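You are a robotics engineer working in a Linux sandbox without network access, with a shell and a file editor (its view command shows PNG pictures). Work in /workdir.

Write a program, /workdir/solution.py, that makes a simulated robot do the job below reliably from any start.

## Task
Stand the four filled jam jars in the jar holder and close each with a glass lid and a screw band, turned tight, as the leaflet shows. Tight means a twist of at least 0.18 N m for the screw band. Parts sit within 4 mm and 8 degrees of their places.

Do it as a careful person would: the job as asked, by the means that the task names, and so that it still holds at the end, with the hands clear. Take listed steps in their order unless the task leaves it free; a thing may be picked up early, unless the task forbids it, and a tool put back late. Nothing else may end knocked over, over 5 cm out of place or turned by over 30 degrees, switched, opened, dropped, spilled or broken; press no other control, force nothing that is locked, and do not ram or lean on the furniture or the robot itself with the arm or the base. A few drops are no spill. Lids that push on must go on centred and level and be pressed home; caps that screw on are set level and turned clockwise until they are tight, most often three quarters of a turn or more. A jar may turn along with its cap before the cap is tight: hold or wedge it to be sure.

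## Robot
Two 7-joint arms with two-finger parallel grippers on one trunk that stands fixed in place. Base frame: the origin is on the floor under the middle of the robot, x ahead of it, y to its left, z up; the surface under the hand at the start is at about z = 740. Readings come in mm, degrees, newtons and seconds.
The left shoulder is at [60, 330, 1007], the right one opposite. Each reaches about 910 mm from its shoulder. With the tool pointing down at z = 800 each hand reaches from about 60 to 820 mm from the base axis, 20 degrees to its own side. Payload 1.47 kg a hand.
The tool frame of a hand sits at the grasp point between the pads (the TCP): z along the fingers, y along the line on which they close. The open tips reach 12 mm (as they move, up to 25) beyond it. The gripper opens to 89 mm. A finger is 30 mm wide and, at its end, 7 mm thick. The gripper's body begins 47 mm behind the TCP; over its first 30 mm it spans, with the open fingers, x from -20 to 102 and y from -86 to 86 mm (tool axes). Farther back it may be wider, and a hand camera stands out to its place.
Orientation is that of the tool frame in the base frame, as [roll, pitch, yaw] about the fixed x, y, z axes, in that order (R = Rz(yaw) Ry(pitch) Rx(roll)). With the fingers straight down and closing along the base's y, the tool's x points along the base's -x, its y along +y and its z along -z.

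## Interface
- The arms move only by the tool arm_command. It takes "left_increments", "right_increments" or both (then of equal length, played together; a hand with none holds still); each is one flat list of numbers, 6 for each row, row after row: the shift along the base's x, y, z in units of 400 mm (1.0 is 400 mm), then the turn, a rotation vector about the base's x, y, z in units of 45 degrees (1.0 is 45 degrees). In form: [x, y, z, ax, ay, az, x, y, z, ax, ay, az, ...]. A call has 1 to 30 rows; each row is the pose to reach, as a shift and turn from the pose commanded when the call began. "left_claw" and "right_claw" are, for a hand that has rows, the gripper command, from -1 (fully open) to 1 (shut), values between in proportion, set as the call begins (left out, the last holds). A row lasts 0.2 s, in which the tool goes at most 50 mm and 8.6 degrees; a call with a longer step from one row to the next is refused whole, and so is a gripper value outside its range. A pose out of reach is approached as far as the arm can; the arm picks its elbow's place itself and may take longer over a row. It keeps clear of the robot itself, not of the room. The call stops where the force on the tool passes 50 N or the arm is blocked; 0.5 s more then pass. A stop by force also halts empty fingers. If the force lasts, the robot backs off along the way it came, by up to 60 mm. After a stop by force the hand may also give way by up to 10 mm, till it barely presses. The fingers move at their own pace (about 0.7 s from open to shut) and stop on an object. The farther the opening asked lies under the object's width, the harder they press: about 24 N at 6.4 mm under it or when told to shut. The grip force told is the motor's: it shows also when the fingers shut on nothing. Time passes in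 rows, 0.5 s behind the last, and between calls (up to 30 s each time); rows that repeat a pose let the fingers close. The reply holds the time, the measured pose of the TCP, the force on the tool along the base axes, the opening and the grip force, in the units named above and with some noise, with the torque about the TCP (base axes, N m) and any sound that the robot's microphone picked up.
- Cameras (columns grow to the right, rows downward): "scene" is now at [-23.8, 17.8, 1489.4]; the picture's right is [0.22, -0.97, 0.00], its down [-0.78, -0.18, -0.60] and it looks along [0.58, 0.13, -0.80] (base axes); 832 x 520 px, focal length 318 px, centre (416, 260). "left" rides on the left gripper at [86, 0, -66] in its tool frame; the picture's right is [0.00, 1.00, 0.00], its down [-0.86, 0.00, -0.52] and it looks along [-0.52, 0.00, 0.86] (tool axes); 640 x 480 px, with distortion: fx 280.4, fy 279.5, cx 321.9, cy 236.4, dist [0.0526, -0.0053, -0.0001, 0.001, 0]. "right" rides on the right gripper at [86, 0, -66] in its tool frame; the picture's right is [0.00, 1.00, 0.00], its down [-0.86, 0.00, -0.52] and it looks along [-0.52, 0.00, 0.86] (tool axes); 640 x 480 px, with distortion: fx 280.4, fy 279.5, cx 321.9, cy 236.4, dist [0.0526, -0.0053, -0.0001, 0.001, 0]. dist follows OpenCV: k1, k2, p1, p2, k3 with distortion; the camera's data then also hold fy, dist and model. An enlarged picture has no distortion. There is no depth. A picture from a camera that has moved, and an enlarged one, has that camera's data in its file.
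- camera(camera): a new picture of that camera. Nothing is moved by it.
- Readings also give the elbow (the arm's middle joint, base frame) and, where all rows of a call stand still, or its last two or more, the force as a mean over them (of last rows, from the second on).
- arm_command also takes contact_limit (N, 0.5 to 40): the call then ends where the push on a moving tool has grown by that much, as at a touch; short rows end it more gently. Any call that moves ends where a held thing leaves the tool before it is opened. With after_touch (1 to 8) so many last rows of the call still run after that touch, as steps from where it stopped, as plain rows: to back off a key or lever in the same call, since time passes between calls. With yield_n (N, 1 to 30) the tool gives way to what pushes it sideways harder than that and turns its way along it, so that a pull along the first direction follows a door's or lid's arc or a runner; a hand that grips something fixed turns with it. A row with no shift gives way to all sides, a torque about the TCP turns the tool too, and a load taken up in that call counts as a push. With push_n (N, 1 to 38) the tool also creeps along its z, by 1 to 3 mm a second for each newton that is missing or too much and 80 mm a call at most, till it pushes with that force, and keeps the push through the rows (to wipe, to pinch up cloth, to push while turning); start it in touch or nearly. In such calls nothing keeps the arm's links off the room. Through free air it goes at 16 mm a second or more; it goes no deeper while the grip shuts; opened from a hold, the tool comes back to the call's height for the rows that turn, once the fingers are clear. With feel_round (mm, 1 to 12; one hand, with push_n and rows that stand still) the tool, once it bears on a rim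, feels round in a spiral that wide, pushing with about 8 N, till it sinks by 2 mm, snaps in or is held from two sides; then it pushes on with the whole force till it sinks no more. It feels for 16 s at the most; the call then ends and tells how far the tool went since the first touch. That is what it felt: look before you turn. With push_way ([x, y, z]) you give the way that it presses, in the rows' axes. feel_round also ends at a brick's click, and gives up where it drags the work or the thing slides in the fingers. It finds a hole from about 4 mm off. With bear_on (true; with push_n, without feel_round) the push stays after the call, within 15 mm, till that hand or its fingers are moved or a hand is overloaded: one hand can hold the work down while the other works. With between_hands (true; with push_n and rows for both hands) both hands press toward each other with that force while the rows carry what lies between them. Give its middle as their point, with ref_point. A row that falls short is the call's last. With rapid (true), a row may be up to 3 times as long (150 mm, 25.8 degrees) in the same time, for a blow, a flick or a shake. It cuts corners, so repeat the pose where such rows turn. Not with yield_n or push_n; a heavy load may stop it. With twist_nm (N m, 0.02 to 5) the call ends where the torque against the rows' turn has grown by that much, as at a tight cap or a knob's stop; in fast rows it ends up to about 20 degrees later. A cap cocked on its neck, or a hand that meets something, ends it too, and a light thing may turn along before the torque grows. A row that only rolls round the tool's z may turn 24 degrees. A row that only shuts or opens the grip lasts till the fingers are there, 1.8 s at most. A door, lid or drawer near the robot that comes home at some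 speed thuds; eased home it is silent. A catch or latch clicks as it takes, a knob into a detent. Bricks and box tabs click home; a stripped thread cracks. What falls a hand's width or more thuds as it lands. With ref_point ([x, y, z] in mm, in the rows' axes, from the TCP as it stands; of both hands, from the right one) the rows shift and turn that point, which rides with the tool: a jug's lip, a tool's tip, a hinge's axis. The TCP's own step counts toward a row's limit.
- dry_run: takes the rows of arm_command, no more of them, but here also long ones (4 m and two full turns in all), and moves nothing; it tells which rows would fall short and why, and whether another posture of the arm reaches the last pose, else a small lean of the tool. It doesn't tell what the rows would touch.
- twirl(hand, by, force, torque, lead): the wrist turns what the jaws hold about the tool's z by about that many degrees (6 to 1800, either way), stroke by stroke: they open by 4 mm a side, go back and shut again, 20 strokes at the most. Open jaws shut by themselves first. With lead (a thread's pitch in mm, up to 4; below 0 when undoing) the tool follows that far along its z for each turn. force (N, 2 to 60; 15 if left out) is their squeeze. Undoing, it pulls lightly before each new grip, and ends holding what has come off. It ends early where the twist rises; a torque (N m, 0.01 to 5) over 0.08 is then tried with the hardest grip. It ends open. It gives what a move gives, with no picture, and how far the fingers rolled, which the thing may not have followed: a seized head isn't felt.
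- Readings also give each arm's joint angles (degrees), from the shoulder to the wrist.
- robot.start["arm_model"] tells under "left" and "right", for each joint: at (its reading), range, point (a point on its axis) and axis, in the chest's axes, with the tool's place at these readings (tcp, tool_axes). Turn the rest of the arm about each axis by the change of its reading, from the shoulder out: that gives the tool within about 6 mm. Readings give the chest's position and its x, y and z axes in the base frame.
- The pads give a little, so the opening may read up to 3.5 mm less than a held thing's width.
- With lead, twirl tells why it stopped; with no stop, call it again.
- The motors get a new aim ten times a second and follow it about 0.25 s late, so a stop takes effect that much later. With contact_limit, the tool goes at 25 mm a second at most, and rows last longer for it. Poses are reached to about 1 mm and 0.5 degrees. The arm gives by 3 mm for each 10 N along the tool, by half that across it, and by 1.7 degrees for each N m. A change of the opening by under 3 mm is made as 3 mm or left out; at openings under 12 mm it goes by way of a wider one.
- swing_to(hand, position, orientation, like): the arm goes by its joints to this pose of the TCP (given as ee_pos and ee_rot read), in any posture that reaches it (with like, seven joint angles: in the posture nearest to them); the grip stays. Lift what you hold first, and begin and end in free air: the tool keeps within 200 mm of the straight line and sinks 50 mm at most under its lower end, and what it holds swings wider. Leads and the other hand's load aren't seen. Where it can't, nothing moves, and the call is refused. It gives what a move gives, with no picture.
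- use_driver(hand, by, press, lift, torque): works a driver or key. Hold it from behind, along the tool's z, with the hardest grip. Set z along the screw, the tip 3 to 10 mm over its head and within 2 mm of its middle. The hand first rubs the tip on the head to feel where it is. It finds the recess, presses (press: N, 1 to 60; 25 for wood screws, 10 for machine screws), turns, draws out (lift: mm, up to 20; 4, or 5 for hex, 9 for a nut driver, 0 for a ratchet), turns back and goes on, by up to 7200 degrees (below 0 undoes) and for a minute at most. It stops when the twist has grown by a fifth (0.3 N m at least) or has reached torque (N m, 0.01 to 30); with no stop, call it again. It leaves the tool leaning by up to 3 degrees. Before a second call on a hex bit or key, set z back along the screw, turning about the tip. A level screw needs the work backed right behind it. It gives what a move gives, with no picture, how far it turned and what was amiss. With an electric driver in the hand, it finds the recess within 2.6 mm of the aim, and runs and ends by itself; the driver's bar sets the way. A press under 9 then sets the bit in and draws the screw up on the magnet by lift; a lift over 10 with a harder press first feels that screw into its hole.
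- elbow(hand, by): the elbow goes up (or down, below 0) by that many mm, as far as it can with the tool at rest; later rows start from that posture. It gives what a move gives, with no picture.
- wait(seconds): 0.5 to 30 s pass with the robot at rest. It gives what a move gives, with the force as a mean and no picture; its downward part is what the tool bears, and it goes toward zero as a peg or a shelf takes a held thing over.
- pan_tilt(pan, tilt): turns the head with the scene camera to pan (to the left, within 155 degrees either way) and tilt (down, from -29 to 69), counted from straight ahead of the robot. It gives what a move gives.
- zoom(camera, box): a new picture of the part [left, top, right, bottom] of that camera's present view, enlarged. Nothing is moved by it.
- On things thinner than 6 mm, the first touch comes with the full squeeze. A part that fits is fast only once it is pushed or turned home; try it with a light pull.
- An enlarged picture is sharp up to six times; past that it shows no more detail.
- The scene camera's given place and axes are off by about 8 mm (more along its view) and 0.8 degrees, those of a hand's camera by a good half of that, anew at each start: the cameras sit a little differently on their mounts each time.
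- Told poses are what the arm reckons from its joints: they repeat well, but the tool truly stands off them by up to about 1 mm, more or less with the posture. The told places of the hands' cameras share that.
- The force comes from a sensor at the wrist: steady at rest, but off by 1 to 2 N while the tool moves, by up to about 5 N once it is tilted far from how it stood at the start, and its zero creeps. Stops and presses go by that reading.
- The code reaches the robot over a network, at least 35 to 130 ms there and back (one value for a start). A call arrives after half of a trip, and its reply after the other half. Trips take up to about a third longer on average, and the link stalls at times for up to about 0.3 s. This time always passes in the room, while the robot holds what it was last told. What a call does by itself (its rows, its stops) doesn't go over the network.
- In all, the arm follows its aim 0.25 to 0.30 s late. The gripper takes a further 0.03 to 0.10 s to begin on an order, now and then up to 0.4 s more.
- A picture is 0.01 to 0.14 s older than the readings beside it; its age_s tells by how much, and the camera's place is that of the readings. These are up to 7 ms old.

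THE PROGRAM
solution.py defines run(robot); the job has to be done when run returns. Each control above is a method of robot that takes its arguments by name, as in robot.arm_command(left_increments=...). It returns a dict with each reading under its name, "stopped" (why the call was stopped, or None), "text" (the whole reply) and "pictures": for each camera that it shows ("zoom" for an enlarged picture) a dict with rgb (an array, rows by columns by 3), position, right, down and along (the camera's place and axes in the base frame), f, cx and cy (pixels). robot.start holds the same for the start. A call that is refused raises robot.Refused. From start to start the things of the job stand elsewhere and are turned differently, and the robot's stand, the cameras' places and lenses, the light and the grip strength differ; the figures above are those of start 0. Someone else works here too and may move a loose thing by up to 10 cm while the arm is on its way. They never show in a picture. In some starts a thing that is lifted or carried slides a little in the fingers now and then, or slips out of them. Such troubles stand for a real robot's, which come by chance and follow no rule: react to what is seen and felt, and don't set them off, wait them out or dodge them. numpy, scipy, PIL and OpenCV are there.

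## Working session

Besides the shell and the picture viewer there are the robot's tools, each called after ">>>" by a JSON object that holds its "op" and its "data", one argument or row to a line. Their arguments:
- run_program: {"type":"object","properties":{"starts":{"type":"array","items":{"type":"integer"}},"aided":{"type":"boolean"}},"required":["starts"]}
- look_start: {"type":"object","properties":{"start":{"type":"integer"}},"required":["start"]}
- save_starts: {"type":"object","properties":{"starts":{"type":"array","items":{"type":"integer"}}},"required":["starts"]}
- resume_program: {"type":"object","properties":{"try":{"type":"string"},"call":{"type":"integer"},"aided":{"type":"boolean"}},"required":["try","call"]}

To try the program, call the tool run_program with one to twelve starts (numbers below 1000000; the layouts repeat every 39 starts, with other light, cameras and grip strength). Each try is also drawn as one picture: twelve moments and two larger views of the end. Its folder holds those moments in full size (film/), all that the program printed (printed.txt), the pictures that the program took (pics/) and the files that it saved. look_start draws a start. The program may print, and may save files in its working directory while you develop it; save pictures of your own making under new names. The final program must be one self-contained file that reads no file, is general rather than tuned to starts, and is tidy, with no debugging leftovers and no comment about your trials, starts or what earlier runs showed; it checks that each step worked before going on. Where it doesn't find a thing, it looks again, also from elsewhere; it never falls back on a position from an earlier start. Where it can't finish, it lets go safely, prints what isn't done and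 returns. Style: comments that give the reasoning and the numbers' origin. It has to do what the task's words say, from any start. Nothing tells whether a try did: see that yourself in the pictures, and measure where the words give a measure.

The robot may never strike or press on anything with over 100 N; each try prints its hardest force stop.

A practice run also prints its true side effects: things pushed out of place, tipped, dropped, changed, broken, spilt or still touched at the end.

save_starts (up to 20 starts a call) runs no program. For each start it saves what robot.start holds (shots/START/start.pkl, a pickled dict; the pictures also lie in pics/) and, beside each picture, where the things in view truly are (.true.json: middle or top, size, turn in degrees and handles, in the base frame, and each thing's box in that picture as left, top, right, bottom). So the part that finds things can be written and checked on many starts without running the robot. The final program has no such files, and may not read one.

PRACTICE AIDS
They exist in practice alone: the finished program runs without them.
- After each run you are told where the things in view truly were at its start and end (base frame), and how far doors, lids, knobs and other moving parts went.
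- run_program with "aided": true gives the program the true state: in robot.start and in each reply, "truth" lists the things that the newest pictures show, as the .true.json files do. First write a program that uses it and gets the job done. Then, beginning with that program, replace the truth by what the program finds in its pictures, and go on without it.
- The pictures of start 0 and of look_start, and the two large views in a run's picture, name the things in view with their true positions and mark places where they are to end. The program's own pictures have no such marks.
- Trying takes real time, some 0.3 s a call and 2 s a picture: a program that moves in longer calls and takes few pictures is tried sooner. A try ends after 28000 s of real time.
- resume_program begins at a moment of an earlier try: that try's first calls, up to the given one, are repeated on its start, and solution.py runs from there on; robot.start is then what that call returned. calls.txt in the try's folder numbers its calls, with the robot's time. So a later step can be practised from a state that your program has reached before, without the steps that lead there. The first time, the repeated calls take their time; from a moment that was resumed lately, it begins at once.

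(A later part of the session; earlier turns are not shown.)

View /workdir/runs/041_start34/film.png

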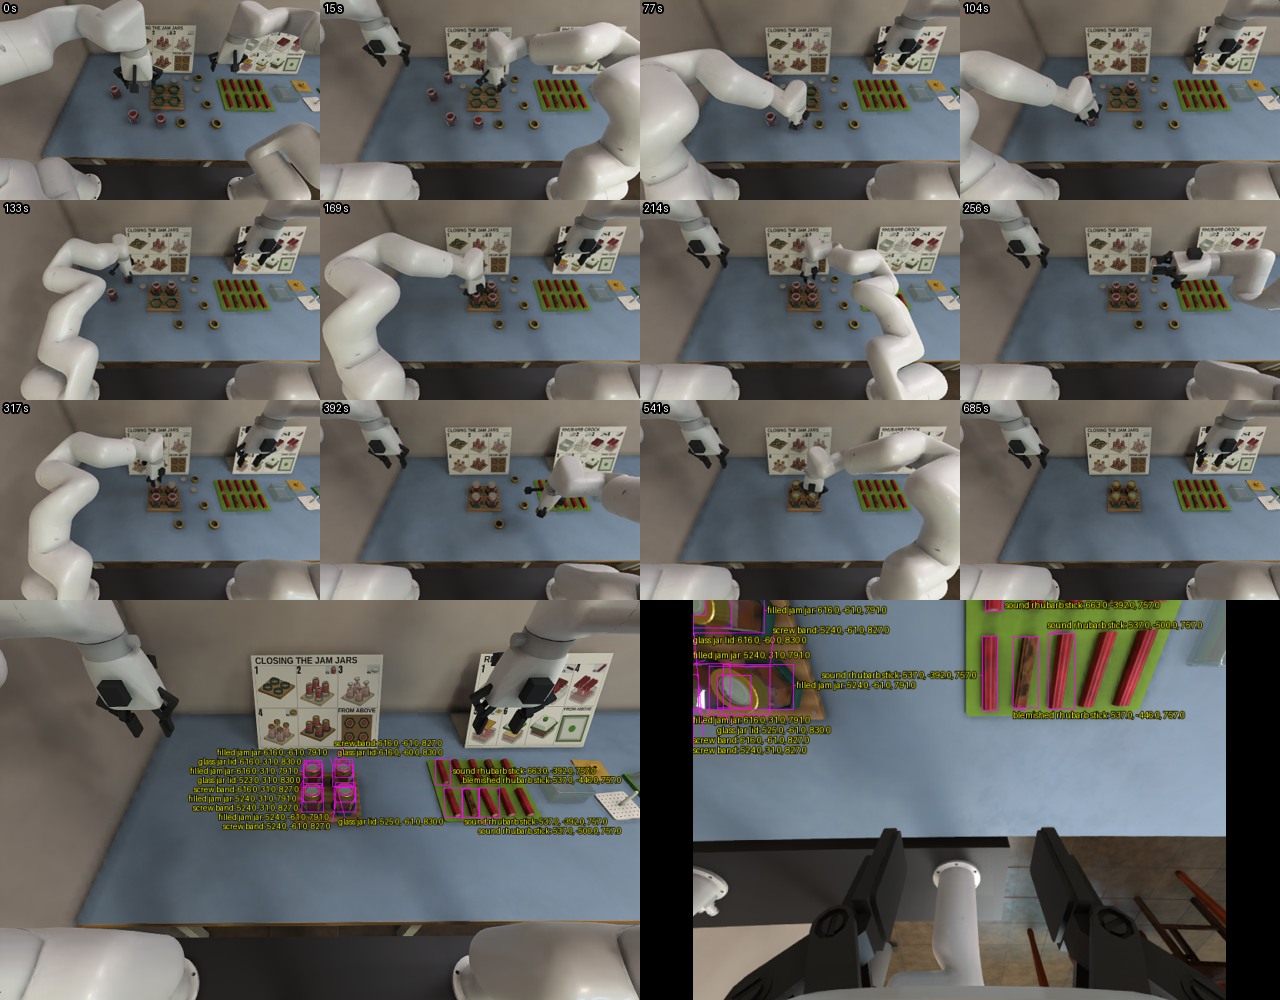

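```bash
cd /workdir && for r in runs/040_* runs/041_*; do cmp -s $r/solution.py solution.py && s=same || s=DIFF; echo $r $s twirls=$(grep -c twirl $r/calls.txt) overviews=$(grep -c pan_tilt $r/calls.txt); done; grep -n pan_tilt runs/041_start34/calls.txt runs/041_start31/calls.txt; ls runs/041_start34/pics | grep -i -E 'scene|zoom' | grep png | tr '\n' ' ' | cut -c1-1500
```

```text
runs/040_start20 same twirls=4 overviews=1
runs/040_start21 same twirls=4 overviews=2
runs/040_start22 same twirls=4 overviews=1
runs/040_start23 same twirls=4 overviews=1
runs/040_start24 same twirls=4 overviews=1
runs/040_start25 same twirls=4 overviews=1
runs/040_start26 same twirls=4 overviews=1
runs/040_start27 same twirls=4 overviews=1
runs/040_start28 same twirls=4 overviews=1
runs/040_start29 same twirls=4 overviews=1
runs/041_start30 same twirls=4 overviews=1
runs/041_start31 same twirls=4 overviews=1
runs/041_start32 same twirls=4 overviews=1
runs/041_start33 same twirls=4 overviews=1
runs/041_start34 same twirls=4 overviews=3
runs/041_start35 same twirls=4 overviews=1
runs/041_start36 same twirls=4 overviews=1
runs/041_start37 same twirls=4 overviews=1
runs/041_start38 same twirls=4 overviews=1
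runs/041_start34/calls.txt:3:3 8.5 s pan_tilt
runs/041_start34/calls.txt:141:141 202.5 s pan_tilt
runs/041_start34/calls.txt:159:159 227.6 s pan_tilt
runs/041_start31/calls.txt:3:3 8.2 s pan_tilt
000_scene.png 005_scene.png 006_zoom.png 007_zoom.png 008_zoom.png 009_zoom.png 010_scene.png 011_zoom.png 015_zoom.png 018_zoom.png 022_zoom.png 027_zoom.png 030_zoom.png 034_zoom.png 040_zoom.png 047_zoom.png 051_zoom.png 055_zoom.png 062_zoom.png 068_zoom.png 075_zoom.png 079_zoom.png 083_zoom.png 090_zoom.png 096_zoom.png 103_zoom.png 106_zoom.png 111_zoom.png 118_zoom.png 123_zoom.png 130_zoom.png 133_zoom.png 138_zoom.png 144_zoom.png 152_zoom.png 164_scene.png 165_zoom.png 166_zoom.png 167_zoom.png 168_zoom.png 172_zoom.png 184_scene.png 185_zoom.png 186_zoom.png 187_zoom.png 188_zoom.png 192_zoom.png 196_zoom.png 202_zoom.png 211_zoom.png 221_zoom.png 224_zoom.png 229_zoom.png 235_zoom.png 241_zoom.png 247_zoom.png 250_zoom.png 254_zoom.png 261_zoom.png 267_zoom.png 274_zoom.png 277_zoom.png 281_zoom.png 287_zoom.png 293_zoom.png 299_zoom.png 302_zoom.png 306_zoom.png 315_zoom.png 321_zoom.png 328_zoom.png 331_zoom.png 335_zoom.png 341_zoom.png 346_zoom.png 354_zoom.png 360_zoom.png 363_zoom.png 367_zoom.png 374_zoom.png 379_zoom.png 385_zoom.png 388_zoom.png 392_zoom.png 399_zoom.png 404_zoom.png 410_zoom.png 413_zoom.png 418_zoom.png 424_zoom.png 429_zoom.png 436_zoom.png 441_zoom.png 448_zoom.png 453_zoom.png 460_zoom.png 465_zoom.png 472_zoom.png 
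```

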